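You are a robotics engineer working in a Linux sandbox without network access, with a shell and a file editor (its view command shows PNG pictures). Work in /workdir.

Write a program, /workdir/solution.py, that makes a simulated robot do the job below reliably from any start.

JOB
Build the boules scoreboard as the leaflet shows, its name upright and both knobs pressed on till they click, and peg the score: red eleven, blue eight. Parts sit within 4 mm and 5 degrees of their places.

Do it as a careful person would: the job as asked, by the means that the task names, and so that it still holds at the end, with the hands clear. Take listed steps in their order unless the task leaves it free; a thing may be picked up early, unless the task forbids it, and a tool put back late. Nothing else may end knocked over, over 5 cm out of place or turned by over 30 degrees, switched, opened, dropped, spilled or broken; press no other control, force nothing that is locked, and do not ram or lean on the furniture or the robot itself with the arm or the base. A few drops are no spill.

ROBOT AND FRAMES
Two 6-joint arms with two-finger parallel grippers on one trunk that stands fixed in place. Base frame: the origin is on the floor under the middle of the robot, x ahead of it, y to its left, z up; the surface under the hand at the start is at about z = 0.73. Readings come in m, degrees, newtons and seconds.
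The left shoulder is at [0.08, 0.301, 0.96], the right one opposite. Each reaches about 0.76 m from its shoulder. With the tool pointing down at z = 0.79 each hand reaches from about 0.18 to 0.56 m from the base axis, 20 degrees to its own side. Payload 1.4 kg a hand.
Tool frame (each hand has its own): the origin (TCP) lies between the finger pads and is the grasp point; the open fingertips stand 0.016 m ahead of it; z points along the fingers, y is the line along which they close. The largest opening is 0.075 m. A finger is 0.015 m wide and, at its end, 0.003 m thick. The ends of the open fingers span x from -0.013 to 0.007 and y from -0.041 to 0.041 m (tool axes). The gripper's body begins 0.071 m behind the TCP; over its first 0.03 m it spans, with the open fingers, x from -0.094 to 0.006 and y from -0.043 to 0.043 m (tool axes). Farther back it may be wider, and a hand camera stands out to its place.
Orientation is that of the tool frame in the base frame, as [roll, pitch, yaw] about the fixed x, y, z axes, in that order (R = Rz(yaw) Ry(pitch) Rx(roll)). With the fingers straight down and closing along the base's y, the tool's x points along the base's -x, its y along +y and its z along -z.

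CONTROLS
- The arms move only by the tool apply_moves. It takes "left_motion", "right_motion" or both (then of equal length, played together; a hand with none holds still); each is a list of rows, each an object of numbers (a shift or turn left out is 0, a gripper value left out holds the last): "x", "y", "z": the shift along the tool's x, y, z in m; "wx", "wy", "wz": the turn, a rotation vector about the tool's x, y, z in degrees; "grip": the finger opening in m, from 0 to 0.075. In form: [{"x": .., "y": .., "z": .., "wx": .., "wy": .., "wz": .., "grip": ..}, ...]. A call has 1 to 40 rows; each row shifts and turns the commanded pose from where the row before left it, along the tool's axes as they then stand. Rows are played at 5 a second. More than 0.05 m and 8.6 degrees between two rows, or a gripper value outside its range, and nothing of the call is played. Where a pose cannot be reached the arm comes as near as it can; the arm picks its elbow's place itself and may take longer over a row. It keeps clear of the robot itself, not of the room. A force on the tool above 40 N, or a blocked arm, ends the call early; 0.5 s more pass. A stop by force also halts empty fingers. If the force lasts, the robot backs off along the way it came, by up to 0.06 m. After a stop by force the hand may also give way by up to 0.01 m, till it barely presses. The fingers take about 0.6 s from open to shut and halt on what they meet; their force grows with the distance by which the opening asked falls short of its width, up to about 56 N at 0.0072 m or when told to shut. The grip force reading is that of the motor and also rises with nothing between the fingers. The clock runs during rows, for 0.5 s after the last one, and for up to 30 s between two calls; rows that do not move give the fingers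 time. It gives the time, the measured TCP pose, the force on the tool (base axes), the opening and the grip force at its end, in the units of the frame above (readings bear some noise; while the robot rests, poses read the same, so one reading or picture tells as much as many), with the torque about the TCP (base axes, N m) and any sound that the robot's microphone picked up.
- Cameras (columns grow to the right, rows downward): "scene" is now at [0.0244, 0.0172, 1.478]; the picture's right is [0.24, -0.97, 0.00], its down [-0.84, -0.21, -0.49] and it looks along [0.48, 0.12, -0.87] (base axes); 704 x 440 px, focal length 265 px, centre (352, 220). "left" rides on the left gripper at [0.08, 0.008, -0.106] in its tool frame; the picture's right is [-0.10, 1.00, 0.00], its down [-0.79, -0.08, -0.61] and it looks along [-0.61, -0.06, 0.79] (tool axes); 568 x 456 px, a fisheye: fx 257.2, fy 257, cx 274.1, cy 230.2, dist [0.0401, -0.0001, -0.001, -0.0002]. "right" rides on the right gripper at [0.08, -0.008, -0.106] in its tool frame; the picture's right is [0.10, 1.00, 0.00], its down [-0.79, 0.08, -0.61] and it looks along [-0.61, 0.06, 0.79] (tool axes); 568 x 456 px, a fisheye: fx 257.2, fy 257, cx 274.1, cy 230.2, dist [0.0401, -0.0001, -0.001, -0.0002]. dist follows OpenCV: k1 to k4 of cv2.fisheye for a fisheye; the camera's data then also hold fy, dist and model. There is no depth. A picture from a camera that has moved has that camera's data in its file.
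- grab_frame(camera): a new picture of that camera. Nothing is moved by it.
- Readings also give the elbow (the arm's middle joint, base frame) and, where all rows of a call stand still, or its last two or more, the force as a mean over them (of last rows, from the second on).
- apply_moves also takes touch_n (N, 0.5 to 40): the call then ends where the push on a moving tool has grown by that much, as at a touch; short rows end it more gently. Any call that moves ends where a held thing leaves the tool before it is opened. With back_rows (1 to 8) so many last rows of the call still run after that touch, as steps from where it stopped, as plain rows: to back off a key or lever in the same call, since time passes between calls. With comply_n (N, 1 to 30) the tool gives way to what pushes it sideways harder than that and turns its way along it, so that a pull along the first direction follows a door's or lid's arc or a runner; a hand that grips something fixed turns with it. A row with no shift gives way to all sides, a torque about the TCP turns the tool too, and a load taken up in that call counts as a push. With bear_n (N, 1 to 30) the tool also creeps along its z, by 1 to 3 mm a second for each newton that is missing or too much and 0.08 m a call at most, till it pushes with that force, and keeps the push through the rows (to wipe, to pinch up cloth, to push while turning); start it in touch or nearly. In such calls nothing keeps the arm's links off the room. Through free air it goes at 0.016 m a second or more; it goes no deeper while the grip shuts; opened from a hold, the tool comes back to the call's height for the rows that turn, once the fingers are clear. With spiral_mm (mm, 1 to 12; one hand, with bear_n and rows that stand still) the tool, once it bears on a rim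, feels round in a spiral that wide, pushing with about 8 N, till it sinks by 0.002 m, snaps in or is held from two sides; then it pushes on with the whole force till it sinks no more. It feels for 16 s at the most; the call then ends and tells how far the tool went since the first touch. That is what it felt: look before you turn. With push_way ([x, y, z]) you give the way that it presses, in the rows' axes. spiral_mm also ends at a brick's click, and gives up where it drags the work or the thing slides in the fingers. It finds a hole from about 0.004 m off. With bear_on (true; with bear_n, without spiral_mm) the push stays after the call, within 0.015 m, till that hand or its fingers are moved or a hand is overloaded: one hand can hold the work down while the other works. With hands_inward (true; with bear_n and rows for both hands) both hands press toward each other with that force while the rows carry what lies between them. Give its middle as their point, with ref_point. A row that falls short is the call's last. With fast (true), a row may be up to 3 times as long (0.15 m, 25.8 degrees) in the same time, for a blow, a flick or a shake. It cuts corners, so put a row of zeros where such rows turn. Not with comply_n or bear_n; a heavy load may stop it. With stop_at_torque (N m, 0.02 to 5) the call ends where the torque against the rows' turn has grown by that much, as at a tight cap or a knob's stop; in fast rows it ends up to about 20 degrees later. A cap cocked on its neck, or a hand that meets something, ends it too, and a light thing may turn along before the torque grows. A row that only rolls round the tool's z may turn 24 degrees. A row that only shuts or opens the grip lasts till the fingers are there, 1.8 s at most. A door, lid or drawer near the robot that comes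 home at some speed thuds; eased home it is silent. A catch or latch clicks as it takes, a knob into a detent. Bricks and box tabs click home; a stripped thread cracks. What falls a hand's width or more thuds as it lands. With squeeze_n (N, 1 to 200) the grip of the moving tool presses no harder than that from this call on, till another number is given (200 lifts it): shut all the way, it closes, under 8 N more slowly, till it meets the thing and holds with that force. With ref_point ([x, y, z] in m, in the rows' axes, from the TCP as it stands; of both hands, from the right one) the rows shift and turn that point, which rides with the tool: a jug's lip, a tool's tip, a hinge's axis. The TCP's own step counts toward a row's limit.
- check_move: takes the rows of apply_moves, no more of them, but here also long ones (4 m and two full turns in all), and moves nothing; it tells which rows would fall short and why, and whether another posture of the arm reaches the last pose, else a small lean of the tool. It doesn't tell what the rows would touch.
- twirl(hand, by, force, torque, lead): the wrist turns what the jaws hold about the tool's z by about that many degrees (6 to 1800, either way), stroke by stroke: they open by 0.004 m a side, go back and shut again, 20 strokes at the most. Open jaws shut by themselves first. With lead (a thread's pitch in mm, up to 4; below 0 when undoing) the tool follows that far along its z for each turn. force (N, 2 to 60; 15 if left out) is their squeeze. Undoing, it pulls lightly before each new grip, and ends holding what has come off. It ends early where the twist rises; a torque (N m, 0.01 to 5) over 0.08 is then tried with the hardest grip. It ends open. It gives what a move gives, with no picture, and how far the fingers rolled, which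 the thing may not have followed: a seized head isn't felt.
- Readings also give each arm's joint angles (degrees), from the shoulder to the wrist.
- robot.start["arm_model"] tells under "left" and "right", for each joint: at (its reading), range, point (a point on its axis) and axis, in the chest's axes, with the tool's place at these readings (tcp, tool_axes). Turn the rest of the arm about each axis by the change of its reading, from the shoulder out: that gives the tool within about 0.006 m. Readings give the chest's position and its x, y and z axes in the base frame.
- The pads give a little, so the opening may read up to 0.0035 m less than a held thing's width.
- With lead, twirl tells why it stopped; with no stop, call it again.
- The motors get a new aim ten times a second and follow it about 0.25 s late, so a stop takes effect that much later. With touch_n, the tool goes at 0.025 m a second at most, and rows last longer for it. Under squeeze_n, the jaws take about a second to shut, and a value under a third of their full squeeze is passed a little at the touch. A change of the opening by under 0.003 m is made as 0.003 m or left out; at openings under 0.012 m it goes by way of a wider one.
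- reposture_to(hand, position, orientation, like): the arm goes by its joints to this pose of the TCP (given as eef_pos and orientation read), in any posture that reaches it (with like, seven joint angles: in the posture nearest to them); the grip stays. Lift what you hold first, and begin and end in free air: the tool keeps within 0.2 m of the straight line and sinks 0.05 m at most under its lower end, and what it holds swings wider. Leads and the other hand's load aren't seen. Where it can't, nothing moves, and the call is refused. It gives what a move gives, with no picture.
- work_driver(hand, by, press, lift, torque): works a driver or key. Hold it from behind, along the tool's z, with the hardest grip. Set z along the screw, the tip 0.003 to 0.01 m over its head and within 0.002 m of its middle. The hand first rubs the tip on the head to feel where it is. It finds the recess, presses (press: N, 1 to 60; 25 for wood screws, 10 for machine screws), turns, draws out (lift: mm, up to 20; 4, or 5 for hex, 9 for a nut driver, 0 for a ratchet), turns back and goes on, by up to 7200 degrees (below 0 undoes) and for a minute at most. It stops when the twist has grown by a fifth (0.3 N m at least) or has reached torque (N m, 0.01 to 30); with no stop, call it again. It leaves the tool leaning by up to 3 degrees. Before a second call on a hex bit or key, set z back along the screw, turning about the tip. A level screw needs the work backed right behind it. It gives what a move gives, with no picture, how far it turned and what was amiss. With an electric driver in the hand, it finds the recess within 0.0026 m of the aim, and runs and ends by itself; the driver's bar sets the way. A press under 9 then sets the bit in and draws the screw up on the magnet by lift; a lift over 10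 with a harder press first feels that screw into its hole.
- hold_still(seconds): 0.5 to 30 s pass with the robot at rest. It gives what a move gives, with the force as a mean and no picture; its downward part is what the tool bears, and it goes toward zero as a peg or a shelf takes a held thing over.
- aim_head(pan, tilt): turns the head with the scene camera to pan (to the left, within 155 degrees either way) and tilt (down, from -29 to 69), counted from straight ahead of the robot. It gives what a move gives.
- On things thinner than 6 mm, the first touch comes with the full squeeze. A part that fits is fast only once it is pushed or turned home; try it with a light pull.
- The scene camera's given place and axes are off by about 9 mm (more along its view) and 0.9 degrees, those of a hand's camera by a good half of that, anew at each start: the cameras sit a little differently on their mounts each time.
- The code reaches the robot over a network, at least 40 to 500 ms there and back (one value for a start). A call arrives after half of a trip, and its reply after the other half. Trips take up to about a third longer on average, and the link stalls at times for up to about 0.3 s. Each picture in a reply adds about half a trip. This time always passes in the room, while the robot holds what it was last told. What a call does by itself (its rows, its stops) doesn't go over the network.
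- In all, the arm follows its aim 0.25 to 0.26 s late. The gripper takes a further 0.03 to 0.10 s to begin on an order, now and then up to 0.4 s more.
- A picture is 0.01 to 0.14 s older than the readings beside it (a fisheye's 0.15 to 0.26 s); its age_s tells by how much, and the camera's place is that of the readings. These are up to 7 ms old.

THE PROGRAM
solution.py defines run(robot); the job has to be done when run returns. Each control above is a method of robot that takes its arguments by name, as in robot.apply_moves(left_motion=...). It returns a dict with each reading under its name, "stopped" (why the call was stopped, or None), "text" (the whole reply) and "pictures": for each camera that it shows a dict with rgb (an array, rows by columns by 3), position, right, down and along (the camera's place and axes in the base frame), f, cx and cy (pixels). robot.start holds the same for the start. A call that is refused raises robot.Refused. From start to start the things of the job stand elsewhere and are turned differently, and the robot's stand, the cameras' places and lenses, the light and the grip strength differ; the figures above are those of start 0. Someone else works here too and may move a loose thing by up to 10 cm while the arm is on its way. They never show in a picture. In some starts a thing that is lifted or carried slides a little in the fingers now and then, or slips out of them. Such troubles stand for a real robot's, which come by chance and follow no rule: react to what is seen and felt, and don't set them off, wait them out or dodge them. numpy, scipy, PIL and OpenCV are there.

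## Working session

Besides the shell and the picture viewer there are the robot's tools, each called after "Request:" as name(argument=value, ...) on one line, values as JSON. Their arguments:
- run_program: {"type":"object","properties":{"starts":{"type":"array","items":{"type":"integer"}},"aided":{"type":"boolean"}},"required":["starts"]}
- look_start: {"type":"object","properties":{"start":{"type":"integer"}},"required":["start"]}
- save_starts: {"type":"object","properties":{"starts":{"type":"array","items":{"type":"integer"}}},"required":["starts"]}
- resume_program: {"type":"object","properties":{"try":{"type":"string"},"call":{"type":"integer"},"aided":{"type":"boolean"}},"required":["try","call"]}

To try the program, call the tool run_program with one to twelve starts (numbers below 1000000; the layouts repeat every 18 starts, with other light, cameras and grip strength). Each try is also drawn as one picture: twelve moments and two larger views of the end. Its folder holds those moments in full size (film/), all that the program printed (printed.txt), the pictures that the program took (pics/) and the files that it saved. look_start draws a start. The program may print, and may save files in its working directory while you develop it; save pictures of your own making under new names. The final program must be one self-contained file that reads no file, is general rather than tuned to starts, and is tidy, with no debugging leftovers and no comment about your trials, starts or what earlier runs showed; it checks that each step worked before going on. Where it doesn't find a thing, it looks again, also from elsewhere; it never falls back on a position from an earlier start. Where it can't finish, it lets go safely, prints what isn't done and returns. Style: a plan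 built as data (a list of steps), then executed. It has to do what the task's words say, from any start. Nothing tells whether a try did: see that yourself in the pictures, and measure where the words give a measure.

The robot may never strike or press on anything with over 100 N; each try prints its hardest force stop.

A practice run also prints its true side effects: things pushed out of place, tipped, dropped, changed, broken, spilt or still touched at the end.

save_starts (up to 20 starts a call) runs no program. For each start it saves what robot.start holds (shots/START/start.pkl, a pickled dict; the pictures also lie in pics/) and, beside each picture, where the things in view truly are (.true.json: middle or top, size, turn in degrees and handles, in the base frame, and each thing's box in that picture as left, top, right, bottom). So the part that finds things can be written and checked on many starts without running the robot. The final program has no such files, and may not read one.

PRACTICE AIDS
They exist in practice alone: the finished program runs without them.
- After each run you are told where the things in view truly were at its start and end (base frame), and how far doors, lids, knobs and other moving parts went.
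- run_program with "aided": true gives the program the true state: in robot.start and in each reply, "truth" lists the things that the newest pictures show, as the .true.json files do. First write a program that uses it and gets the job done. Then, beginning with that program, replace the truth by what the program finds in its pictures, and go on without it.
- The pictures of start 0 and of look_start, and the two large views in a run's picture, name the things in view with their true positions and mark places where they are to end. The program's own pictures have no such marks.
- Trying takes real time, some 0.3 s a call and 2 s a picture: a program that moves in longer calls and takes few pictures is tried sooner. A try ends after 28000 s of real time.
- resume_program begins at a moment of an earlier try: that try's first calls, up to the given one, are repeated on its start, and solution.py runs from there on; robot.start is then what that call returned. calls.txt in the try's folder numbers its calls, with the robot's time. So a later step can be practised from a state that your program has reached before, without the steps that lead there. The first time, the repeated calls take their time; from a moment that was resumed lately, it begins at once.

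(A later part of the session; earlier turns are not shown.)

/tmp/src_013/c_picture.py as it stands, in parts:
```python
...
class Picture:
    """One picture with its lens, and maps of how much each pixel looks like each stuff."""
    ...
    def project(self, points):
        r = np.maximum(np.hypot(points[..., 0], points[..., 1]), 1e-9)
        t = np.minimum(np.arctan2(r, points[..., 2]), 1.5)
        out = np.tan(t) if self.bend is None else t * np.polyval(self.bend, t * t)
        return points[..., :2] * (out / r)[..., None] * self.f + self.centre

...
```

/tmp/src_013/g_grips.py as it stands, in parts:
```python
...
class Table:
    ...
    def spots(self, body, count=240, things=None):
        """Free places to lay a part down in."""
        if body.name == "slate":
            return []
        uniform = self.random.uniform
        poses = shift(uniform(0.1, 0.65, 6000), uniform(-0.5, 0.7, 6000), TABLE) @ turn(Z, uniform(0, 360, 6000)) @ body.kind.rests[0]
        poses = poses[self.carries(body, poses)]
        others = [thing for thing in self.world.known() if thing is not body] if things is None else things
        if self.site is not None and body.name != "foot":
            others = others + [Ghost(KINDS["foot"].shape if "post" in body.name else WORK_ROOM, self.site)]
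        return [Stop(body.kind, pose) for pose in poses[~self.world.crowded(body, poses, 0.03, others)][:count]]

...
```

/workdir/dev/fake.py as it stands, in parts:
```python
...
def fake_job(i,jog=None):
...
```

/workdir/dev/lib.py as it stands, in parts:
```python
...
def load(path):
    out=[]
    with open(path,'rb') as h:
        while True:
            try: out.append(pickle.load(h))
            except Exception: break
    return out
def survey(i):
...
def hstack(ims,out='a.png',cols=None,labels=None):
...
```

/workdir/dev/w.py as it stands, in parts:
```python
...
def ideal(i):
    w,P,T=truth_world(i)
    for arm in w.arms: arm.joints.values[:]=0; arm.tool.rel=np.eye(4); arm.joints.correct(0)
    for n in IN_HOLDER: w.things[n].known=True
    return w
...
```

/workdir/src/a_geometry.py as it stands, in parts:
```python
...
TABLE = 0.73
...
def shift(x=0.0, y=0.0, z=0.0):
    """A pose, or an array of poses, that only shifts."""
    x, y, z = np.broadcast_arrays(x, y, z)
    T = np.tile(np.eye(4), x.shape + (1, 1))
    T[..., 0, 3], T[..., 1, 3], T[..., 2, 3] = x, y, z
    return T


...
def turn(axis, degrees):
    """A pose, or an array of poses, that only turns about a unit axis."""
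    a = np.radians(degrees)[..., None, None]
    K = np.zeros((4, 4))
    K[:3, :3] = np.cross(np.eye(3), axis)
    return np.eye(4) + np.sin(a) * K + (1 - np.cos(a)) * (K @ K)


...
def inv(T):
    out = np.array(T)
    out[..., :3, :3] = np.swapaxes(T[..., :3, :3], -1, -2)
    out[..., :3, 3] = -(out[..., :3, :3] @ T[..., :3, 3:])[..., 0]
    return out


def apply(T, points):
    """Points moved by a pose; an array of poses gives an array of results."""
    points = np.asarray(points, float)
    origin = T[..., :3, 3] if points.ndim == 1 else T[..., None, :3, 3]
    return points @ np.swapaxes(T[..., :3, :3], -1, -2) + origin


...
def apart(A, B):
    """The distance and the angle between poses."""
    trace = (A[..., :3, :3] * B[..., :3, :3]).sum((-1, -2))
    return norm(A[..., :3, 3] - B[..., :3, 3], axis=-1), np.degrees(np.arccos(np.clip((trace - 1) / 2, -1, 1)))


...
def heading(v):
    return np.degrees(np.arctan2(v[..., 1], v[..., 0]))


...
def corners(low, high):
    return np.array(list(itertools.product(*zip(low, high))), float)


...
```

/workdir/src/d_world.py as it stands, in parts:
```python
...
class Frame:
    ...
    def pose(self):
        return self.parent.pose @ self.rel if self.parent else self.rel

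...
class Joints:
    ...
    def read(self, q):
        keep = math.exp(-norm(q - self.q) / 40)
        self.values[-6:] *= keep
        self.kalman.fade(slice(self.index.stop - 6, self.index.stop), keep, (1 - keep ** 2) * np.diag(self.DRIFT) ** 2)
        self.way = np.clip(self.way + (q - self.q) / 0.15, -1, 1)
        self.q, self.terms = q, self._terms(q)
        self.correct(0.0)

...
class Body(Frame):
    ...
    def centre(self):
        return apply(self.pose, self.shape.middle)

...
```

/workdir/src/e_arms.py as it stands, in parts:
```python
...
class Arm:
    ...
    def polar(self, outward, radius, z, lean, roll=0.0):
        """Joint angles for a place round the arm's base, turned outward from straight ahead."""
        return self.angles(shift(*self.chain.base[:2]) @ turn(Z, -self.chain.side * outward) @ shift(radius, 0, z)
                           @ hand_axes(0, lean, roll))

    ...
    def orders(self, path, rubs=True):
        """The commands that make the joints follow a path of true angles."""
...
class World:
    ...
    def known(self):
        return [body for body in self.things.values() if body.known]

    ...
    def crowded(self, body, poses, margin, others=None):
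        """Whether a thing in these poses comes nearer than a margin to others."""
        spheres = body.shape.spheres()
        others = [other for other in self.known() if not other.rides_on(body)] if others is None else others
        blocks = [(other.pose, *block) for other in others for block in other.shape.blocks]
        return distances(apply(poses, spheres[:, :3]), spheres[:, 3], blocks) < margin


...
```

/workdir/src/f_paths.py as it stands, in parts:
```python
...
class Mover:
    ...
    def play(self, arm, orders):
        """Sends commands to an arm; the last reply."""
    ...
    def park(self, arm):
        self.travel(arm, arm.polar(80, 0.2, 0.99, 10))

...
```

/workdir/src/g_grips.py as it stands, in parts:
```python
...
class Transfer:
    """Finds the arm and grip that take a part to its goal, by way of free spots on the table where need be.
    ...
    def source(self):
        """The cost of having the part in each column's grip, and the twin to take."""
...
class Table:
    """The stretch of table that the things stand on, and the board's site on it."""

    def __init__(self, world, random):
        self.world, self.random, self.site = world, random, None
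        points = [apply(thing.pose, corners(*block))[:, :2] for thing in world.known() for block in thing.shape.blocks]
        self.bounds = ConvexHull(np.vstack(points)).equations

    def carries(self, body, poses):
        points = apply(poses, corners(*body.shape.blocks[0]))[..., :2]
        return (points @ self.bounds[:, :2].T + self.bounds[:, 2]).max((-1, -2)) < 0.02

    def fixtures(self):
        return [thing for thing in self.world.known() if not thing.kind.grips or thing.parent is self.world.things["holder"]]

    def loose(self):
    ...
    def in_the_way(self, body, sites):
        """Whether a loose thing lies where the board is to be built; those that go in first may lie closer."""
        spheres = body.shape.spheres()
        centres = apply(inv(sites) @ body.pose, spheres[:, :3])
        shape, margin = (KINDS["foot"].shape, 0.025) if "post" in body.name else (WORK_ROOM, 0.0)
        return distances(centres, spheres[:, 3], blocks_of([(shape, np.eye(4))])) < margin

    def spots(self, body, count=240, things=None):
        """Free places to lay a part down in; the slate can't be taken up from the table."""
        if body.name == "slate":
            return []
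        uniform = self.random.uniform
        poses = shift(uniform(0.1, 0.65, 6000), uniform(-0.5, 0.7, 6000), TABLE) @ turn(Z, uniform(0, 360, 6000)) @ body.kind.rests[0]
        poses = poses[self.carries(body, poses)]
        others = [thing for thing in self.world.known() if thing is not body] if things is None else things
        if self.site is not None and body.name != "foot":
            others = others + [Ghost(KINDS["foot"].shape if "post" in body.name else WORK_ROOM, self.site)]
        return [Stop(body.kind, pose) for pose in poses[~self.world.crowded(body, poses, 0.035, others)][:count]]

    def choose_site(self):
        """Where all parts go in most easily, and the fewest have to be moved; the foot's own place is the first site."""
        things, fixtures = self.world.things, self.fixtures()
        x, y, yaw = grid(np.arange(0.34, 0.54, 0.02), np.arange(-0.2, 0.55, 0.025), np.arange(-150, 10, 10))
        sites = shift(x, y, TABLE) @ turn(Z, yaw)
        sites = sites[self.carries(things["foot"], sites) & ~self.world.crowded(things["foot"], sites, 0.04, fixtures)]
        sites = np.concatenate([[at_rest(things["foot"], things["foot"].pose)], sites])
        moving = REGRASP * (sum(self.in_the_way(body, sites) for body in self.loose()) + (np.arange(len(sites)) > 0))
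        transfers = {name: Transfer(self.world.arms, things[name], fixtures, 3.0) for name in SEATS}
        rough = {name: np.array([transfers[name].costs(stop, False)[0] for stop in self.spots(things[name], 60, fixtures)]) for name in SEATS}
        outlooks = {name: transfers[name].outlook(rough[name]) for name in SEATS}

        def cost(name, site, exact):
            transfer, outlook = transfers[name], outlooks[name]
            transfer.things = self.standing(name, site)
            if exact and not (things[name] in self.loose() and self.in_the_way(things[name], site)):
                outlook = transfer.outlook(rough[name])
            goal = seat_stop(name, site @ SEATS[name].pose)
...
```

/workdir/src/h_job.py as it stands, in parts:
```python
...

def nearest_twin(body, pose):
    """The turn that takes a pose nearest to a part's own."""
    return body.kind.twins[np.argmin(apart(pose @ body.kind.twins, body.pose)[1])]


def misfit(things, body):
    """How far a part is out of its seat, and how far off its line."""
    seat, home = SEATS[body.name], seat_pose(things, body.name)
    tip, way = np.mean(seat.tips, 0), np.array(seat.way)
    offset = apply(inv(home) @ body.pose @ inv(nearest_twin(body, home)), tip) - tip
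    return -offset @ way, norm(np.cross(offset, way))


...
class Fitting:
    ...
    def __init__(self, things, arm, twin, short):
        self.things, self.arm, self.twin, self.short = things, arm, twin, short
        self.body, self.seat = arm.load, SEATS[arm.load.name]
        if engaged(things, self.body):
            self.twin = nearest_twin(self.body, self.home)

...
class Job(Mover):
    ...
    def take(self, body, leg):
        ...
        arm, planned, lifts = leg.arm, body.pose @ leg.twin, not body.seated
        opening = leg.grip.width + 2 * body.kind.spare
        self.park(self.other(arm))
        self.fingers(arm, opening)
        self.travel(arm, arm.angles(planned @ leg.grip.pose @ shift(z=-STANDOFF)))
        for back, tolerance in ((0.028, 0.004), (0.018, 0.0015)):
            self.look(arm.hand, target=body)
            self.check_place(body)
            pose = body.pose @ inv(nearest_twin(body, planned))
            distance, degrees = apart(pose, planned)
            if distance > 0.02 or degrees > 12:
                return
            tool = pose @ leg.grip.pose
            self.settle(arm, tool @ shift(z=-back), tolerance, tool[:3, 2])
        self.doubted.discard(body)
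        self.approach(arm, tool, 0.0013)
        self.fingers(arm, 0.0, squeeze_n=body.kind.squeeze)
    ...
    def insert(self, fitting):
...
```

```bash
cd /workdir && cat dev/w.py dev/trace.py dev/build.sh dev/x1.py dev/tr dev/v.py; ls runs | tail -20
```

```text
import os
os.environ['OMP_NUM_THREADS']=os.environ['OPENBLAS_NUM_THREADS']='1'
from lib import *
cv2.setNumThreads(1)
for f in sorted(glob.glob('/workdir/src/[a-z]_*.py')): exec(compile(open(f).read(),f,'exec'))
def lying(x,y,yaw,z,c,cx=0): return shift(x,y,z)@turn(Z,yaw)@turn(X,-90)@shift(x=-cx,z=-c)
def place(t):
    n=t['name']; x,y,z=t['centre']; yaw=t['yaw']
    if n=='red score post': return 'red',lying(x,y,yaw,.739,.0885,.003)
    if n=='blue score post': return 'blue',lying(x,y,yaw,.739,.0885,-.003)
    if n=='score peg': return 'peg',lying(x,y,yaw,.737,-.001)
    if 'leaflet' in n: return 'leaflet',shift(x,y,.73)@turn(Z,yaw)@shift(y=-.096)
    k={'scoreboard foot':'foot','name bar':'bar','ball knob':'knob','slate holder':'holder','slate':'slate','chalk stick':'chalk','jack ball':'jack'}.get(n)
    return k,shift(x,y,t['foot_top_z'][0]+.015*(k=='jack'))@turn(Z,yaw)
def overlay(v,bodies=None,sc=2,crop=None,up=True):
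    im=cv2.resize(v.picture.rgb.astype(np.uint8),None,fx=sc,fy=sc,interpolation=cv2.INTER_CUBIC)
    for b in v.world.known() if bodies is None else bodies:
        M=inv(v.camera.pose)@b.pose; rows=v._outline(b,M)
        for a,c in zip(v.picture.project(apply(M,rows[:,:3])),rows[:,3]):
            cv2.circle(im,(int(((a[0]+0.5)*sc-0.5)*8),int(((a[1]+0.5)*sc-0.5)*8)),5,(0,255,0) if c else (0,255,255),-1,cv2.LINE_AA,3)
    if crop: im=im[int(crop[1]*sc):int(crop[3]*sc),int(crop[0]*sc):int(crop[2]*sc)]
    return im[::-1,::-1].copy() if v.picture.bend is not None and up else im
class Stub:
    def __init__(s,start): s.start=start
def truth_world(i):
    start,P,T=survey(i); w=World(Stub(start)); free=dict(w.things)
    for t in sorted(T,key=lambda t:t['name']!='slate holder'):
        k,p=place(t); n=[n for n in free if PARTS[n]==k][0]; b=free.pop(n)
        if b.parent is None: w.lay(b,p,spread((1,1,.1),(.05,.05,.7)))
        b.known=True
    return w,P,T
def replay(i,hook):
    w,P,T=truth_world(i)
    for cam,p,r in P:
        for a in w.arms: a.read(r)
        v=View(w,w.cameras[cam],p); w.track(v); hook(w,cam,v)
    return w
def rect(v,T,xr,yr,res,step=0.02):
    xs=np.arange(xr[0],xr[1],res); ys=np.arange(yr[1],yr[0],-res)
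    G=np.stack(list(np.meshgrid(xs,ys))+[np.zeros((len(ys),len(xs)))],-1)
    im=Image.fromarray(cv2.remap(v.picture.rgb,v.pixels(apply(T,G.reshape(-1,3))).reshape(len(ys),-1,2).astype(np.float32),None,cv2.INTER_CUBIC).clip(0,255).astype(np.uint8)); d=ImageDraw.Draw(im)
    for x in np.arange(np.ceil(xr[0]/step),xr[1]/step)*step:
        u=(x-xr[0])/res; d.text((u+1,0),'%d'%round(x*1000),fill=(255,0,255))
        for y in np.arange(np.ceil(yr[0]/step),yr[1]/step)*step:
            t=(yr[1]-y)/res; d.line([u-2,t,u+2,t],fill=(0,255,0)); d.line([u,t-2,u,t+2],fill=(0,255,0))
    for y in np.arange(np.ceil(yr[0]/step),yr[1]/step)*step: d.text((0,(yr[1]-y)/res-5),'%d'%round(y*1000),fill=(255,0,255))
    return im
def ideal(i):
    w,P,T=truth_world(i)
    for arm in w.arms: arm.joints.values[:]=0; arm.tool.rel=np.eye(4); arm.joints.correct(0)
    for n in IN_HOLDER: w.things[n].known=True
    return w
STATES={}
def calls(run):
    """(n, name, kw, reply) and the last note before"""
    L=load(f'/workdir/runs/{run}/log.pkl'); out=[None]; notes={}
    for n,a,r in L[1:]:
        if n=='note': (STATES.setdefault(run,{}) if a[0]=='state' else notes)[len(out)-1]=a
        else: out.append((n,a,r))
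    return L[0][2],out,notes
def joint_log(run,hand):
    st,C,_=calls(run); ch=Chain(st,hand); cmd=read_pose(st,hand); out={}
    for k,c in enumerate(C):
        if c is None or c[0] not in('apply_moves','hold_still') or 'refused' in c[2]: continue
        rows=c[1].get(hand+'_motion',[]); path=[]
        for row in rows:
            v=[row.get(n,0) for n in ('x','y','z','wx','wy','wz')]; cmd=cmd@twist(np.r_[v[:3],np.radians(v[3:])]); path.append(ch.angles(cmd))
        if c[2]['stopped'] and rows: cmd=read_pose(c[2],hand)
        out[k]=dict(order=ch.angles(cmd),q=ch.angles(read_pose(c[2],hand)),rows=len(rows),path=path,t=c[2]['clock'],F=np.r_[c[2][hand+'_force'],c[2][hand+'_moment']],ja=c[2][hand+'_joint angles'])
    return ch,out
def pic(c):
    cam=c[1]['camera']; p=dict(c[2]['pictures'][cam]); p['rgb']=cv2.imdecode(p['rgb'],1); return p
def restore(run,k,cache={}):
    """world as after the look that ended with call k; views of that look"""
    if run not in cache: cache[run]=calls(run)
    st,C,N=cache[run]
    k=min(j for j in N if j>=k and N[j][0]=='look'); _,cams,S=N[k]
    class W0(World):
        def track(s,v): pass
    w=W0(Stub(st)); del W0.track
    last=[c[2] for c in C[1:k+1] if 'left_eef_pos' in c[2]][-1]
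    for a in w.arms:
        a.read(last); a.joints.true=S['q'][a.hand]; a.tool.parent=None; a.tool.rel=S['tools'][a.hand]
    for n,c in w.cameras.items(): c.parent=None; c.rel=S['cameras'][n]
    for n,b in w.things.items(): b.parent=None; b.rel,b.known=S['things'][n][:2]
    return w,[View(w,w.cameras[c[1]['camera']],pic(c)) for c in C[k-len(cams)+1:k+1]]
def zoom(v,point,half=60,sc=4,lines=True,bodies=None):
    c=v.pixels(np.array([point]))[0]; H,W=v.picture.rgb.shape[:2]
    x=int(np.clip(c[0],half,W-half)); y=int(np.clip(c[1],half,H-half))
    return overlay(v,bodies if lines else [],sc,(x-half,y-half,x+half,y+half))
class Replay:
    class Refused(Exception): pass
    def __init__(s,st,C): s.start,s.C,s.n=st,C,0
    def __getattr__(s,name):
        def call(**k):
            s.n+=1; c=s.C[s.n]; assert c[0]==name,(s.n,c[0],name)
            return dict(c[2],pictures={c[1]['camera']:pic(c)}) if name=='grab_frame' else c[2]
        return call
def revive(run,k,cache={}):
    """a Job as it was before the look that holds call k (or the next one); job.cams names that look's cameras"""
    if run not in cache: cache[run]=calls(run)
    st,C,N=cache[run]; SS=STATES[run]
    k=min(j for j in SS if j+1+len(SS[j][1])>=k); _,cams,S=SS[k]
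    track=World.track; World.track=lambda s,v:None
    job=Job(World(Replay(st,C))); World.track=track; w=job.world; w.robot.n=k; job.cams=cams; M=w.kalman.members
    n=len(S['P']); 
    for m,d in zip(M,S['members']):
        if isinstance(m,Joints): m.values,m.way,m.q=d; m.terms=m._terms(m.q); m.correct(0.0)
        else:
            m.parent=None if d[0] is None else M[d[0]]; m.rel=d[1]
            if d[2] is not None: m.known=d[2]
    w.kalman.P=S['P'].copy(); w.whites={w.cameras[n]:v for n,v in S['whites'].items() if v is not None}
    for a,(l,b,g),gap in zip(w.arms,S['loads'],S['gaps']): a.load,a.burden,a.grip,a.gap=(w.things[l] if l else None),b,g,gap
    job.placed=set(S.get('placed',()))
    for nm in S.get('tumbled',()): w.things[nm].tumbled=True
    if S['site'] is not None: job.table=Table(w,job.random); job.table.site=S['site']
    return job
def onward(job,run):
    """moves a revived job on to its next look; False at the end"""
    w=job.world; r=w.robot; SS=STATES[run]; later=[j for j in SS if j>=r.n]
    if not later: return False
    k=min(later); _,job.cams,S=SS[k]; M=w.kalman.members; ev=list(S['events'])
    while True:
        while ev and ev[0][0]<=r.n:
            _,name,par,rel,cov=ev.pop(0); w.things[name].settle(None if par is None else M[par],rel,cov)
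        if r.n>=k: break
        r.n+=1; rep=r.C[r.n][2]
        if 'left_eef_pos' in rep:
            for a in w.arms: a.read(rep)
    for m,d in zip(M,S['members']):
        if isinstance(m,Body): m.known=d[2]
    for a,(l,b,g) in zip(w.arms,S['loads']): a.load,a.burden,a.grip=(w.things[l] if l else None),b,g
    return True
def verbose():
    f=World._follow
    def g(s,v,b):
        n=len(b.fits); P=b.pose; c=v.camera.pose; f(s,v,b)
        if len(b.fits)>n:
            t=b.fits[-1]; print('  %-11s q %.2f len %3.0f surprise %4.1f shift'%(b.name,t.quality,t.length,t.surprise),(P[:3,:3]@t.shift[:3]*1e3).round(1),np.degrees(P[:3,:3]@t.shift[3:]).round(1),'cam moved',((v.camera.pose-c)[:3,3]*1e3).round(1))
    World._follow=g


# ---- development only
import pickle, time, traceback, sys
np.set_printoptions(precision=2, suppress=True, linewidth=200)

class Logged:
    def __init__(self, robot):
        self._r, self._f = robot, open('log.pkl', 'wb')
        self.start, self.Refused, self.n, self.pics, self.clock, self.truth = robot.start, robot.Refused, 0, 0, 0.0, {}
        pickle.dump(('start', {}, robot.start), self._f)
    def note(self, *a):
        pickle.dump(('note', a, None), self._f); self._f.flush()
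    def __getattr__(self, name):
        def call(**kw):
            self.n += 1
            try:
                r = getattr(self._r, name)(**kw)
            except self.Refused as e:
                pickle.dump((name, kw, {'refused': str(e)}), self._f); say('REFUSED', e)
                raise
            s = dict(r); self.clock = r.get('clock', self.clock)
            s['pictures'] = {c: dict(p, rgb=cv2.imencode('.png', np.asarray(p['rgb']))[1]) for c, p in r.get('pictures', {}).items()}
            if name != 'grab_frame': s.pop('truth', None)
            else:
                th = r.get('truth') or []
                self.truth[kw['camera']] = th['things'] if isinstance(th, dict) else th
            pickle.dump((name, kw, s), self._f); self._f.flush()
            odd = [k + ': ' + str(v) for k, v in r.items() if 'joints allow' not in k and not k.startswith(('left_', 'right_', 'chest', 'head')) and k not in ('text', 'pictures', 'truth', 'clock', 'stopped')]
            if name != 'grab_frame' and (odd or r['stopped']): say('REPLY', r['stopped'], odd)
            return r
        return call

LOG, DEPTH, TRACE, T0 = None, 0, None, time.time()
def say(*a):
    global TRACE
    TRACE = TRACE or open('trace.txt', 'w')
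    print('%4d %4.0f %4.0f' % (LOG.n, LOG.clock, time.time() - T0), ' ' * DEPTH, *a, file=TRACE, flush=True)

def brief(a):
    if isinstance(a, Body): return a.name
    if isinstance(a, Arm): return a.hand
    if isinstance(a, Leg): return '%s grip %s z%s' % (a.arm.hand, (a.grip.pose[:3, 3] * 1e3).round(), a.grip.pose[:3, 2].round(2))
    if isinstance(a, Fitting): return '%s short %.0f strength %.0f' % (a.body.name, a.short * 1e3, a.arm.strength(a.arm.angles(a.aim(0.0))))
    if isinstance(a, (str, float, int, bool)): return str(a)
    return ''

def traced(cls, name, after=None):
    f = getattr(cls, name)
    def g(self, *a, **k):
        global DEPTH
        if after is None: say(name, *[brief(x) for x in a], *['%s=%s' % (n, brief(v)) for n, v in k.items()])
        DEPTH += 1; n0 = LOG.n
        try:
            r = f(self, *a, **k)
        except Trouble as e:
            say('!', name, repr(e)); raise
        finally:
            DEPTH -= 1
        if after: after(self, r, LOG.n - n0, *a, **k)
        return r
    setattr(cls, name, g)

def snapshot(w):
    return dict(things={n: (b.pose, b.known, getattr(b.parent, 'name', None) if isinstance(b.parent, Body) else 'hand' if b.parent else None) for n, b in w.things.items()},
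                cameras={n: c.pose for n, c in w.cameras.items()}, tools={a.hand: a.tool.pose for a in w.arms}, q={a.hand: a.q for a in w.arms})

def off_seat(job, body):
    if body.name not in SEATS or body.name == 'foot' or not job.table: return ''
    S = seat_pose(job.things, body.name); F = job.things['foot'].pose[:3, :3]
    if norm(S[:3, 3] - body.pose[:3, 3]) > 0.22: return ''
    P = min((body.pose @ t for t in body.kind.twins), key=lambda P: apart(P, S)[1])
    return '%s off %s rot %s' % (body.name, F.T @ (P[:3, 3] - S[:3, 3]) * 1e3, np.degrees(F.T @ untwist(P @ inv(S))[3:]))

def after_look(job, views, n, *cams, target=None):
    w = job.world; LOG.note('look', cams, snapshot(w))
    short = lambda n: n[0] + n.split()[-1][:3] if ' ' in n else n[:4]
    say('look', ','.join(cams), ' '.join('%s %s' % (short(b.name), '/'.join('%.0f' % (100 * f.quality) + ('!' if f.surprise > 20 else '') for f in b.fits)) for b in w.known() if b.fits),
        *[off_seat(job, b) for b in w.known() if (b.parent and not isinstance(b.parent, Body)) or (b.seated and b.name not in job.placed)])

def after_settle(job, r, n, arm, pose, tolerance, way, point=(0, 0, 0)):
    say('settle', n, 'miss', ((apply(arm.tool.pose, point) - apply(pose, point)) * 1e3).round(1), 'deg %.2f' % apart(pose, arm.tool.pose)[1], 'trim', arm.trim.round(1))

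FIT = None
def state(job, arm):
    f = FIT
    if f is None or f.arm is not arm or arm.load is not f.body: return ''
    R = f.home[:3, :3]; A = f.aim(0.0)
    return 'tip %s rot %s' % ((R.T @ (apply(arm.tool.pose, f.tip) - apply(A, f.tip)) * 1e3).round(1), np.degrees(R.T @ untwist(arm.tool.pose @ inv(A))[3:]).round(1))

def after_glide(job, r, n, arm, pose, pace=0.25):
    say('glide miss', ((arm.tool.pose[:3, 3] - pose[:3, 3]) * 1e3).round(1), 'deg %.1f' % apart(pose, arm.tool.pose)[1], state(job, arm))

def after_stir(job, r, n, arm, pose, point, way, force, radius, sway=0):
    say('stir %.1fN r%.0f' % (force, radius * 1e3), state(job, arm))

def after_relax(job, r, n, arm, force=None):
    say('relax', state(job, arm))

def after_play(job, r, n, arm, *a, **k):
    if sys._getframe(2).f_code.co_name == 'press': say('push', state(job, arm), 'F', r[arm.hand + '_force'], 'lead', (arm.order - arm.joints.q).round(1))

_fit = Fitting.__init__
def _fit2(self, *a, **k):
    global FIT
    _fit(self, *a, **k); FIT = self
Fitting.__init__ = _fit2

def after_fingers(job, r, n, arm, gap, **k):
    say('fingers %.1f -> %.1f force %.0f' % (gap * 1e3, arm.gap * 1e3, r[arm.hand + '_gripper_force']))

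def after_search(w, r, n, body, *a, **k):
    say('search', body.name, r, body.centre[:2] * 1e3 if r else '')

def world_state(w):
    M = w.kalman.members
    return dict(P=w.kalman.P.copy(), whites={n: w.whites.get(c) for n, c in w.cameras.items()}, loads=[(a.load and a.load.name, a.burden, a.grip) for a in w.arms], gaps=[a.gap for a in w.arms],
                members=[(m.values, m.way, m.q) if isinstance(m, Joints) else (M.index(m.parent) if m.parent else None, m.rel, getattr(m, 'known', None)) for m in M])
EVENTS, LOOKING = [], False
def log_states():
    settle, look = Frame.settle, Job.look
    def settle2(self, parent, rel, covariance):
        if isinstance(self, Body) and not LOOKING and self.name != 'jaws':
            M = self.kalman.members; EVENTS.append((LOG.n, self.name, M.index(parent) if parent else None, rel, covariance))
        settle(self, parent, rel, covariance)
    def look2(job, *cams, **k):
        global LOOKING
        LOG.note('state', cams, dict(world_state(job.world), events=list(EVENTS), site=job.table and job.table.site, placed=set(job.placed), tumbled=[b.name for b in job.things.values() if b.tumbled])); EVENTS.clear(); LOOKING = True
        try: return look(job, *cams, **k)
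        finally: LOOKING = False
    Frame.settle, Job.look = settle2, look2
def install():
    log_states()
    for n in ('survey', 'take', 'put', 'insert', 'enter', 'bring', 'release', 'observe', 'clear_site', 'find', 'withdraw', 'press', 'set_down', 'verify', 'inspect', 'lose', 'stand_down', 'place'):
        if hasattr(Job, n): traced(Job, n)
    traced(Job, 'look', after_look); traced(Job, 'settle', after_settle); traced(Job, 'glide', after_glide); traced(Job, 'fingers', after_fingers)
    traced(Job, 'stir', after_stir); traced(Job, 'relax', after_relax); traced(Job, 'play', after_play)
    traced(World, 'search', after_search); traced(World, 'spot', lambda w, r, n, body, *a: say('spot', body.name, r))
    for s in PLAN: s.action = getattr(Job, s.action.__name__)
    traced(Table, 'choose_site', lambda t, r, n: say('site', t.site[:2, 3], heading(t.site[:3, 0])))

real_run = run
def run(robot):
    global LOG
    LOG = Logged(robot); install()
    try:
        experiment(LOG)
    except Exception:
        say(traceback.format_exc()); print(traceback.format_exc()[-300:])
#!/bin/bash
cd /workdir
if [ -n "$1" ]; then cat src/[a-z]_*.py dev/trace.py dev/$1.py > solution.py; else cat src/[a-z]_*.py > solution.py; fi
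python -c "import solution" && rm -rf __pycache__

def experiment(robot):
    real_run(robot)
#!/bin/bash
# tr run from to ; L=1 keeps the fit lists
awk -v a=${2:-0} -v b=${3:-99999} '($1+0>=a && $1+0<=b)' /workdir/runs/$1/trace.txt | grep -v 'joints allow' | sed -E 's/^ *([0-9]+) +[0-9]+ +[0-9]+ +/\1 /; s/\[ +/[/g; s/([0-9.]) +/\1 /g; s/ +\]/]/g; s/-0\. /0 /g; s/\. / /g; s/\.\]/]/g; s/glide miss/gl/; s/settle ([0-9]) miss/se\1/' | if [ -z "$L" ]; then sed -E '/ look /s/ [a-z]{4} [0-9!/]+//g; s/ trim .*//'; else cat; fi | cut -c1-${W:-200}
from w import *
run=sys.argv[1]; name=sys.argv[2]; half=int(sys.argv[3]); ks=[int(a) for a in sys.argv[4:]]
rows=[]
for k in ks:
    w,V=restore(run,k)
    b=w.things[name]
    ims=[zoom(v,b.centre,half,150/half,lines) for v in V for lines in (False,True)]
    ims=[cv2.resize(i,(300,300)) for i in ims]
    while len(ims)<4: ims.append(np.zeros((300,300,3),np.uint8))
    cv2.putText(ims[0],str(k),(3,14),0,0.5,(255,0,255),1)
    rows.append(np.hstack(ims))
Image.fromarray(np.vstack(rows)).save('/workdir/pics/a.png')
009_start12
009_start6
010_start12
010_start6
011_start12
011_start2
011_start6
011_start9
012_start1
012_start12
012_start14
012_start2
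012_start6
012_start9
013_start12
013_start16
013_start2
013_start9
014_start12
014_start2
```

```bash
cd /workdir && python - <<'E'
import re
p='src/h_job.py'; s=open(p).read()
s=s.replace('''def nearest_twin(body, pose):
    """The turn that takes a pose nearest to a part's own."""
    return body.kind.twins[np.argmin(apart(pose @ body.kind.twins, body.pose)[1])]
''','''def nearest_twin(kind, pose, other):
    """Of the turns that leave a thing the same, the one that takes its pose nearest to another."""
    return kind.twins[np.argmin(apart(pose @ kind.twins, other)[1])]
''')
s=s.replace("body.pose @ inv(nearest_twin(body, home)), tip)","body.pose @ inv(nearest_twin(body.kind, home, body.pose)), tip)")
s=s.replace("self.twin = nearest_twin(self.body, self.home)","self.twin = nearest_twin(self.body.kind, self.home, self.body.pose)")
s=s.replace("pose = body.pose @ inv(nearest_twin(body, planned))","pose = body.pose @ nearest_twin(body.kind, body.pose, planned)")
open(p,'w').write(s)
E
cat dev/site_t.py; cat > dev/u1.py <<'E'
from fake import *
i=int(sys.argv[1])
job=fake_job(i); w=job.world
for a in w.arms:
    job.play(a,a.orders(np.linspace(a.q,a.polar(-a.chain.side*heading(a.tool.pose[:3,3]-a.chain.base),0.2,0.99,10),20))); job.park(a)
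job.table=Table(w,job.random); job.table.site=S=pickle.load(open('/tmp/site%d.pkl'%i,'rb'))
print('site',S[:2,3],heading(S[:3,0]))
for n,b in w.things.items(): print('%-12s'%n,b.centre.round(3),'%.0f'%heading(b.pose[:3,0]), end=' '); print('src all %.1f fixtures %.1f'%(Transfer(w.arms,b,w.known()).source()[0].min(),Transfer(w.arms,b,job.table.fixtures(),3.0).source()[0].min()) if b.kind.grips else '', 'spots',len(job.table.spots(b)) if b.kind.grips else '', 'way',job.table.in_the_way(b,S))
E
cd dev; for i in 1 5 11; do python u1.py $i; done
```

```text
from w import *
from multiprocessing import Pool
def job(i):
    w=ideal(i); t0=time.time(); tb=Table(w,np.random.default_rng(0)); tb.choose_site(); S=tb.site
    out='%d: site (%.2f %.2f) %.0f total %.1f %.0fs way %s'%(i,*S[:2,3],heading(S[:3,0]),tb.total,time.time()-t0,[b.name for b in w.known() if b not in tb.fixtures() and b.name!='foot' and tb.in_the_way(b,S)])
    for n in SEATS:
        b=w.things[n]; t=Transfer(w.arms,b,w.known() if n!='foot' else tb.fixtures()); s=t.source()[0]; g=t.costs(seat_stop(n,S))[0]; k=np.argmin(s+g)
        out+=' %s %s%.0f'%(n[:1]+n.split()[-1][:2],t.columns[k][0].hand[0],(s+g)[k]) if np.isfinite((s+g)[k]) else ' %s(%.0f,%.0f)'%(n[:1]+n.split()[-1][:2],s.min(),g.min())
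        b.parent=None; b.rel=S@SEATS[n].pose
    return out.replace('inf','-')
if __name__=='__main__':
    for o in Pool(2).imap(job,range(18)): print(o,flush=True)
site [0.491 0.198] 176.0
foot         [0.491 0.198 0.743] 176 src all 0.0 fixtures 0.0 spots 0 way True
red post     [0.486 0.458 0.739] -90 src all 0.6 fixtures 0.6 spots 0 way False
blue post    [0.42  0.359 0.739] -97 src all 0.6 fixtures 0.6 spots 12 way False
holder       [ 0.506 -0.05   0.741] -71  spots  way False
name bar     [0.316 0.121 0.742] 101 src all 0.2 fixtures 0.2 spots 0 way False
slate        [0.488 0.002 0.816] -71 src all 0.4 fixtures 0.5 spots 0 way False
leaflet      [0.63  0.148 0.774] -90  spots  way True
jack         [ 0.534 -0.131  0.767] -71 src all 1.1 fixtures 1.1 spots 96 way False
chalk        [ 0.516 -0.08   0.766] -71 src all 0.2 fixtures 0.2 spots 57 way False
first knob   [0.446 0.099 0.749] 117 src all 0.3 fixtures 0.3 spots 93 way True
second knob  [ 0.463 -0.2    0.749] 147 src all 0.0 fixtures 0.0 spots 136 way False
first peg    [ 0.324 -0.098  0.737] -55 src all 1.3 fixtures 1.3 spots 211 way False
second peg   [ 0.395 -0.028  0.737] -103 src all 1.4 fixtures 1.4 spots 192 way False
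site [0.34  0.375] -10.0
foot         [0.416 0.458 0.743] -42 src all 0.3 fixtures 0.3 spots 1 way True
red post     [0.119 0.654 0.739] -71 src all 0.8 fixtures 0.8 spots 10 way False
blue post    [0.196 0.549 0.739] -54 src all 0.6 fixtures 0.6 spots 18 way False
holder       [0.598 0.265 0.741] -45  spots  way False
name bar     [0.348 0.295 0.742] -66 src all 0.3 fixtures 0.3 spots 1 way True
slate        [0.559 0.304 0.816] -45 src all 0.5 fixtures 0.5 spots 0 way False
leaflet      [0.478 0.579 0.774] -46  spots  way False
jack         [0.659 0.204 0.767] -45 src all 2.1 fixtures 2.1 spots 133 way False
chalk        [0.621 0.242 0.766] -45 src all 1.1 fixtures 1.1 spots 90 way False
first knob   [0.456 0.226 0.749] 141 src all 0.0 fixtures 0.0 spots 155 way False
second knob  [0.656 0.482 0.749] -155 src all 1.8 fixtures 0.8 spots 150 way False
first peg    [0.408 0.163 0.737] -16 src all 1.3 fixtures 1.3 spots 178 way False
second peg   [0.417 0.09  0.737] -10 src all 1.4 fixtures 1.4 spots 203 way False
site [0.52  0.175] -140.0
foot         [0.537 0.209 0.743] -111 src all 0.3 fixtures 0.4 spots 6 way True
red post     [0.434 0.489 0.739] -99 src all 0.6 fixtures 0.6 spots 6 way False
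blue post    [0.438 0.388 0.739] -84 src all 0.5 fixtures 0.5 spots 4 way False
holder       [ 0.546 -0.097  0.741] -101  spots  way False
name bar     [0.408 0.067 0.742] 91 src all 0.4 fixtures 0.3 spots 0 way True
slate        [ 0.556 -0.043  0.816] -101 src all 0.9 fixtures 0.9 spots 0 way False
leaflet      [0.704 0.192 0.774] -92  spots  way True
jack         [ 0.53  -0.181  0.767] -101 src all 1.2 fixtures 1.2 spots 127 way False
chalk        [ 0.54  -0.128  0.766] -101 src all 0.1 fixtures 0.1 spots 77 way False
first knob   [0.691 0.012 0.749] -165 src all inf fixtures inf spots 131 way False
second knob  [0.386 0.216 0.749] 154 src all 0.0 fixtures 0.0 spots 144 way False
first peg    [0.35  0.07  0.737] -121 src all 1.0 fixtures 1.1 spots 171 way False
second peg   [ 0.38  -0.115  0.737] -61 src all 0.9 fixtures 0.9 spots 240 way False
```

```bash
cd /workdir && cat dev/lib.py; ls shots | head -40 | tr '\n' ' '; ls shots/11 shots/11/pics; python - <<'E'
import sys; sys.path.insert(0,'dev')
from lib import *
st,P,T=survey(11)
for t in T: print(t['name'],t['centre'],t.get('yaw'),t.get('size'))
E
```

```text
import pickle, glob, sys, json, time
import numpy as np, cv2
from PIL import Image, ImageDraw
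np.set_printoptions(precision=4,suppress=True,linewidth=200)
def load(path):
    out=[]
    with open(path,'rb') as h:
        while True:
            try: out.append(pickle.load(h))
            except Exception: break
    return out
def survey(i):
    L=load(f'/workdir/survey/{i}/log.pkl'); out=[]; last=L[0][2]; truth={}
    for n,a,r in L:
        if r and 'left_eef_pos' in r: last=r
        if n=='grab_frame': out.append((a['camera'],r['pictures'][a['camera']],last))
        if r and r.get('truth'):
            th=r['truth']['things'] if isinstance(r['truth'],dict) else r['truth']
            for t in th: truth[(t['name'],tuple(t['centre']))]=t
    return L[0][2],out,list(truth.values())
def hstack(ims,out='a.png',cols=None,labels=None):
    cols=cols or len(ims)
    ims=[Image.fromarray(np.ascontiguousarray(i)) if isinstance(i,np.ndarray) else i for i in ims]
    w=max(i.width for i in ims);h=max(i.height for i in ims)
    W=Image.new('RGB',(w*cols,h*((len(ims)+cols-1)//cols)))
    for k,i in enumerate(ims):
        W.paste(i,(w*(k%cols),h*(k//cols)))
        if labels: ImageDraw.Draw(W).text((w*(k%cols)+2,h*(k//cols)+2),str(labels[k]),fill=(255,0,255))
    W.save('/workdir/pics/'+out)
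0 1 10 11 12 13 14 15 16 17 2 3 4 5 6 7 8 9 shots/11:
pics
start.pkl

shots/11/pics:
000_left.json
000_left.png
000_left.true.json
000_right.json
000_right.png
000_right.true.json
000_scene.json
000_scene.png
000_scene.true.json
scoreboard foot [0.537, 0.209, 0.745] -111.0 [0.22, 0.104, 0.031]
red score post [0.44, 0.488, 0.739] -99.0 [0.046, 0.018, 0.217]
score peg [0.357, 0.066, 0.737] -121.0 [0.014, 0.014, 0.034]
blue score post [0.444, 0.389, 0.739] -84.0 [0.046, 0.018, 0.217]
score peg [0.387, -0.111, 0.737] -61.0 [0.014, 0.014, 0.034]
slate [0.557, -0.043, 0.816] -101.0 [0.087, 0.006, 0.16]
chalk stick [0.539, -0.128, 0.766] -101.0 [0.012, 0.012, 0.06]
jack ball [0.528, -0.181, 0.767] -101.0 [0.03, 0.03, 0.03]
name bar [0.408, 0.067, 0.742] 91.0 [0.19, 0.024, 0.024]
ball knob [0.691, 0.012, 0.747] -165.0 [0.028, 0.03, 0.034]
ball knob [0.386, 0.216, 0.747] 154.0 [0.028, 0.03, 0.034]
slate holder [0.546, -0.097, 0.743] -101.0 [0.22, 0.05, 0.027]
scoreboard leaflet [0.778, 0.291, 0.863] -92.0 [0.42, 0.193, 0.265]
```

View /workdir/shots/11/pics/000_scene.png

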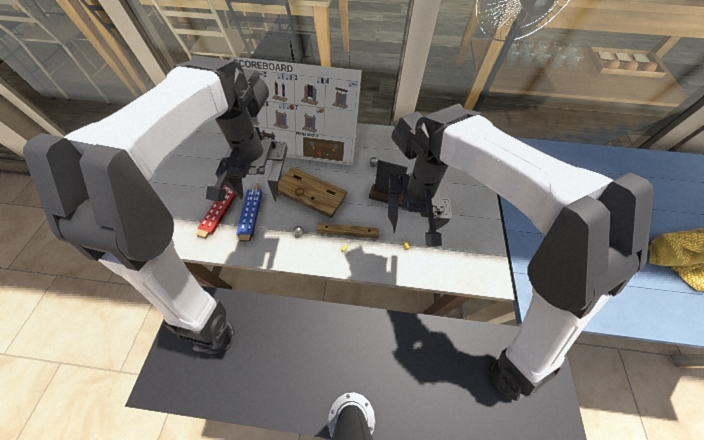

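```bash
cd /workdir/dev && cat > u2.py <<'E'
from w import *
ims=[]
for i in range(18):
    w=ideal(i); st=w.robot.start
    if not w.things['leaflet'].known: print(i,'no leaflet'); w.things['leaflet'].rel=shift(0.7,0.25,.73)@turn(Z,-90)@shift(y=-.096); w.things['leaflet'].known=True
    st_,P,T=survey(i)
    p=[p for cam,p,r in P if cam=='scene'][-1]
    pic=Picture(p); L=w.things['leaflet'].pose
    pts=np.vstack([apply(t.pose,corners(*b)) for t in w.known() for b in t.shape.blocks]); pts[:,2]=TABLE
    loc=apply(inv(L),pts); lo,hi=loc.min(0),loc.max(0)
    R=apply(L,np.array([[lo[0],lo[1],0],[hi[0],lo[1],0],[hi[0],hi[1],0],[lo[0],hi[1],0]]))
    H=pts[ConvexHull(pts[:,:2]).vertices]
    x,y=np.meshgrid(np.arange(1.0,-0.1,-0.005),np.arange(1.0,-0.7,-0.005),indexing='ij')
    G=np.dstack([x,y,np.full(x.shape,TABLE)])
    im=cv2.remap(np.asarray(p['rgb']),pic.project(apply(inv(pic.given),G.reshape(-1,3))).reshape(*x.shape,2).astype(np.float32),None,cv2.INTER_LINEAR)
    f=lambda P:np.c_[(1.0-P[:,1])/0.005,(1.0-P[:,0])/0.005].astype(np.int32)
    cv2.polylines(im,[f(R)],True,(255,0,255)); cv2.polylines(im,[f(H)],True,(0,255,0))
    print(i,'yaw %.0f'%heading(L[:3,0]),lo[:2].round(2),hi[:2].round(2))
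    ims.append(im)
hstack(ims,cols=4,labels=range(18))
E
python u2.py
```

```text
0 yaw -86 [-0.21 -0.33] [0.52 0.19]
1 no leaflet
1 yaw -90 [-0.23 -0.32] [0.47 0.19]
2 yaw -94 [-0.4  -0.39] [0.33 0.19]
3 yaw -93 [-0.23 -0.38] [0.51 0.19]
4 yaw -87 [-0.42 -0.41] [0.31 0.19]
5 yaw -46 [-0.26 -0.37] [0.52 0.19]
6 yaw -91 [-0.22 -0.39] [0.56 0.19]
7 yaw -100 [-0.21 -0.38] [0.52 0.19]
8 yaw -92 [-0.25 -0.35] [0.49 0.19]
9 yaw -88 [-0.21 -0.36] [0.57 0.19]
10 yaw -86 [-0.31 -0.35] [0.49 0.19]
11 yaw -92 [-0.22 -0.36] [0.51 0.19]
12 yaw -78 [-0.29 -0.38] [0.49 0.19]
13 yaw -91 [-0.21 -0.36] [0.58 0.19]
14 yaw -90 [-0.34 -0.39] [0.43 0.19]
15 yaw -79 [-0.26 -0.42] [0.51 0.19]
16 yaw -89 [-0.39 -0.39] [0.44 0.19]
17 yaw -92 [-0.24 -0.35] [0.54 0.19]
```

View /workdir/pics/a.png

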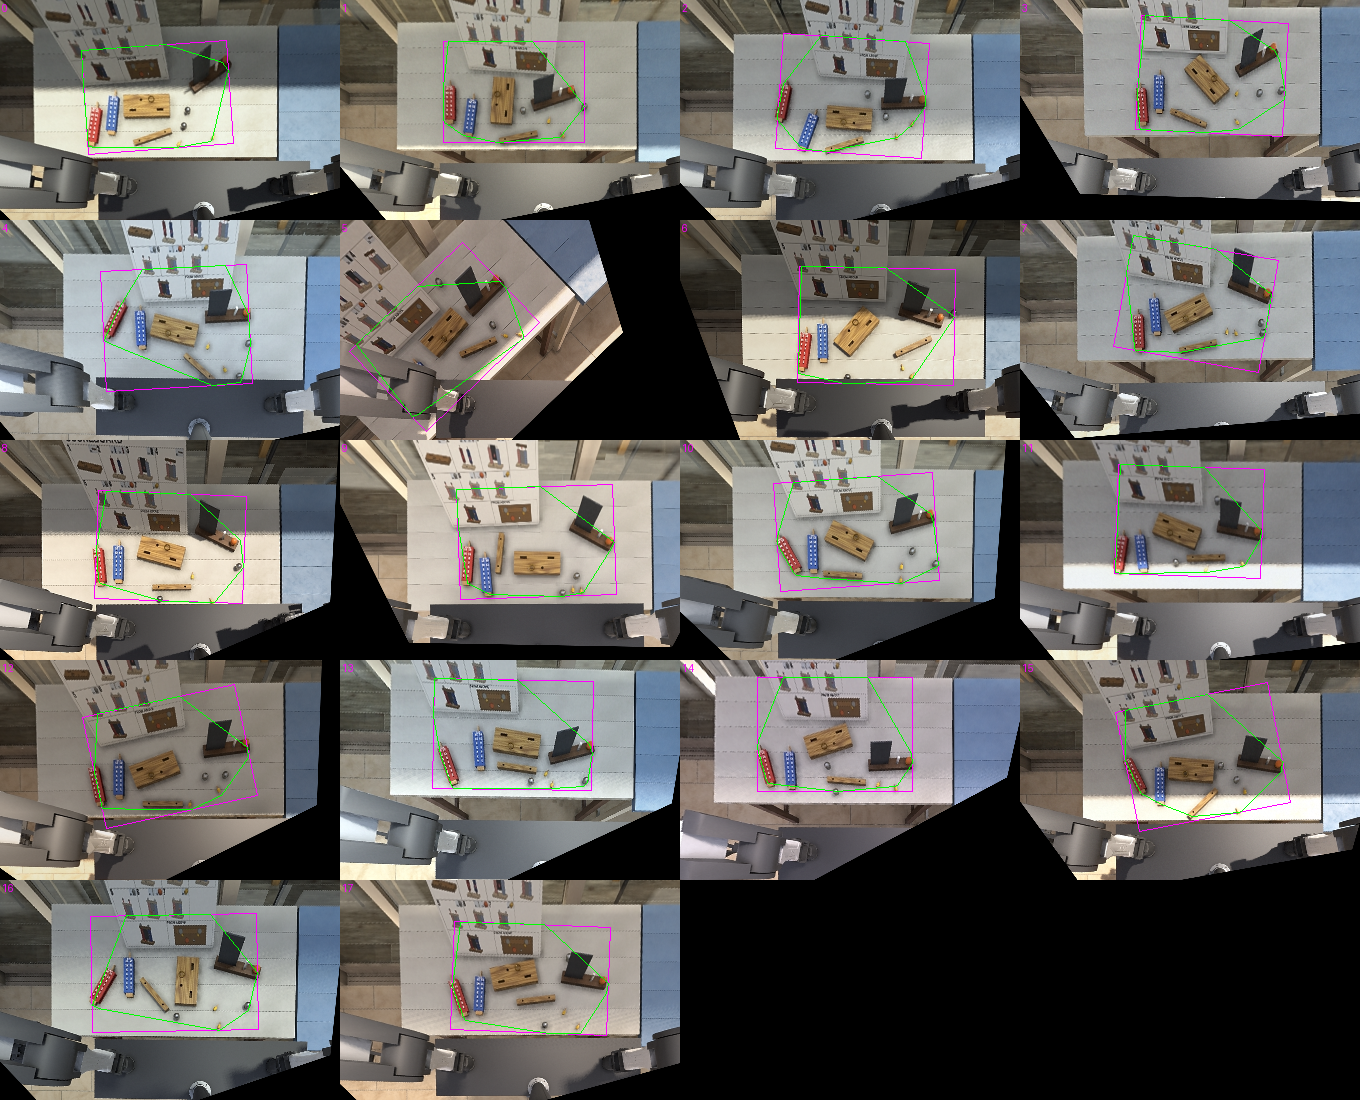

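```bash
cd /workdir && python - <<'E'
p='src/g_grips.py'; s=open(p).read()
s=s.replace('''    """The stretch of table that the things stand on, and the board's site on it."""

    def __init__(self, world, random):
        self.world, self.random, self.site = world, random, None
        points = [apply(thing.pose, corners(*block))[:, :2] for thing in world.known() for block in thing.shape.blocks]
        self.bounds = ConvexHull(np.vstack(points)).equations
''','''    """The stretch of table that the things stand on, with a hand's width more at its ends, and the board's site on it."""

    def __init__(self, world, random):
        self.world, self.random, self.site = world, random, None
        points = np.vstack([apply(thing.pose, corners(*block))[:, :2] for thing in world.known() for block in thing.shape.blocks])
        inner, along = 0.8 * points + 0.1 * (points.min(0) + points.max(0)), 0.16 * world.things["leaflet"].pose[:2, 0]
        self.bounds = ConvexHull(np.vstack([points, inner + along, inner - along])).equations
''')
s=s.replace('''    def spots(self, body, count=240, things=None):''','''    def spots(self, body, count=240):''')
s=s.replace('''        uniform = self.random.uniform
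        poses = shift(uniform(0.1, 0.65, 6000), uniform(-0.5, 0.7, 6000), TABLE) @ turn(Z, uniform(0, 360, 6000)) @ body.kind.rests[0]
        poses = poses[self.carries(body, poses)]
        others = [thing for thing in self.world.known() if thing is not body] if things is None else things
''','''        x, y, yaw = self.random.uniform((0.1, -0.5, 0), (0.65, 0.7, 360), (30000, 3)).T
        poses = shift(x, y, TABLE) @ turn(Z, yaw) @ body.kind.rests[0]
        poses = poses[self.carries(body, poses)]
        others = [thing for thing in self.world.known() if thing is not body]
''')
s=s.replace("self.world.crowded(body, poses, 0.035, others)][:count]]","self.world.crowded(body, poses, 0.03, others)][:count]]")
s=s.replace("self.spots(things[name], 60, fixtures)","self.spots(things[name], 60)")
open(p,'w').write(s)
E
cd dev; python u1.py 1 | awk '{print $1,$2,$(NF-2)}' | tr '\n' ';'; python u1.py 11 | awk '{print $1,$2,$(NF-2)}' | tr '\n' ';'; (SITE=1 python fake.py 1 3 5 11 14 0 2 4 6 7 8 9 10 12 13 15 16 17 > /tmp/fake1.txt 2>&1 &) ; sleep 480; cut -c1-330 /tmp/fake1.txt | uniq -c
```

```text
site [0.491 [0.491;foot [0.491 2;red post 192;blue post 101;holder [ spots;name bar 123;slate [0.488 0;leaflet [0.63 spots;jack [ 240;chalk [ 240;first knob 240;second knob 240;first peg 240;second peg 240;site [0.52 [0.52;foot [0.537 66;red post 240;blue post 123;holder [ spots;name bar 171;slate [ 0;leaflet [0.704 spots;jack [ 240;chalk [ 240;first knob 240;second knob 240;first peg 240;second peg 240;      1 1: (0.48 0.45) -110 43s  n=18 rpo:l fkn:l bpo:l ffo:l rpo:l rpo:l bpo:l ssl:l nba:l fkn:l 30N skn:l 32N cch:l jja:l fpe:r fpe:l spe:l | robot 1005s pics 124 cpu 101s
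      1 3: (0.52 0.12) -60 35s  n=16 nba:l ffo:l rpo:l bpo:l bpo:l ssl:l nba:l fkn:r fkn:l 31N skn:l 26N cch:r jja:r fpe:l spe:r | robot 887s pics 113 cpu 77s
      1 5: (0.34 0.37) -10 34s  n=14 nba:l ffo:l rpo:l bpo:l ssl:l nba:l fkn:l 35N skn:l 33N cch:l jja:l fpe:l spe:l | robot 729s pics 103 cpu 58s
      1 11: (0.52 0.17) -140 42s  FAIL press the left knob on till it clicks n=6 nba:l ffo:l rpo:l bpo:l ssl:r nba:l | robot 379s pics 46 cpu 62s
      1 14: (0.48 0.42) 0 46s  n=16 bpo:l ffo:l rpo:l rpo:l bpo:l bpo:l ssl:l nba:l fkn:l 35N skn:l 31N cch:l jja:l fpe:l spe:l | robot 874s pics 113 cpu 78s
      1 0: (0.44 0.25) -70 46s  n=14 ffo:l rpo:l bpo:l ssl:l nba:l fkn:l 35N skn:l 33N cch:r jja:r fpe:l fpe:l spe:r | robot 816s pics 103 cpu 82s
      1 2: (0.41 0.15) -94 57s  n=15 nba:l rpo:l rpo:l bpo:l ssl:r nba:l fkn:l 35N skn:l 35N cch:r jja:r fpe:r fpe:r spe:r | robot 802s pics 108 cpu 108s
      1 4: (0.42 0.25) -50 55s  n=16 bpo:l ffo:l rpo:l bpo:l ssl:l nba:l fkn:l 33N skn:l 27N cch:r jja:r fpe:r fpe:r spe:l spe:r | robot 919s pics 113 cpu 97s
      1 6: (0.40 -0.03) -140 52s  n=16 nba:r ffo:l rpo:l bpo:l ssl:r nba:r fkn:r 29N skn:r 27N cch:r jja:r fpe:r fpe:r spe:r spe:r | robot 921s pics 113 cpu 98s
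      1 7: (0.40 0.12) -80 39s  n=15 nba:l ffo:l rpo:l bpo:l bpo:l ssl:r nba:l fkn:l 31N skn:r 29N cch:r jja:r fpe:l spe:r | robot 853s pics 108 cpu 81s
```

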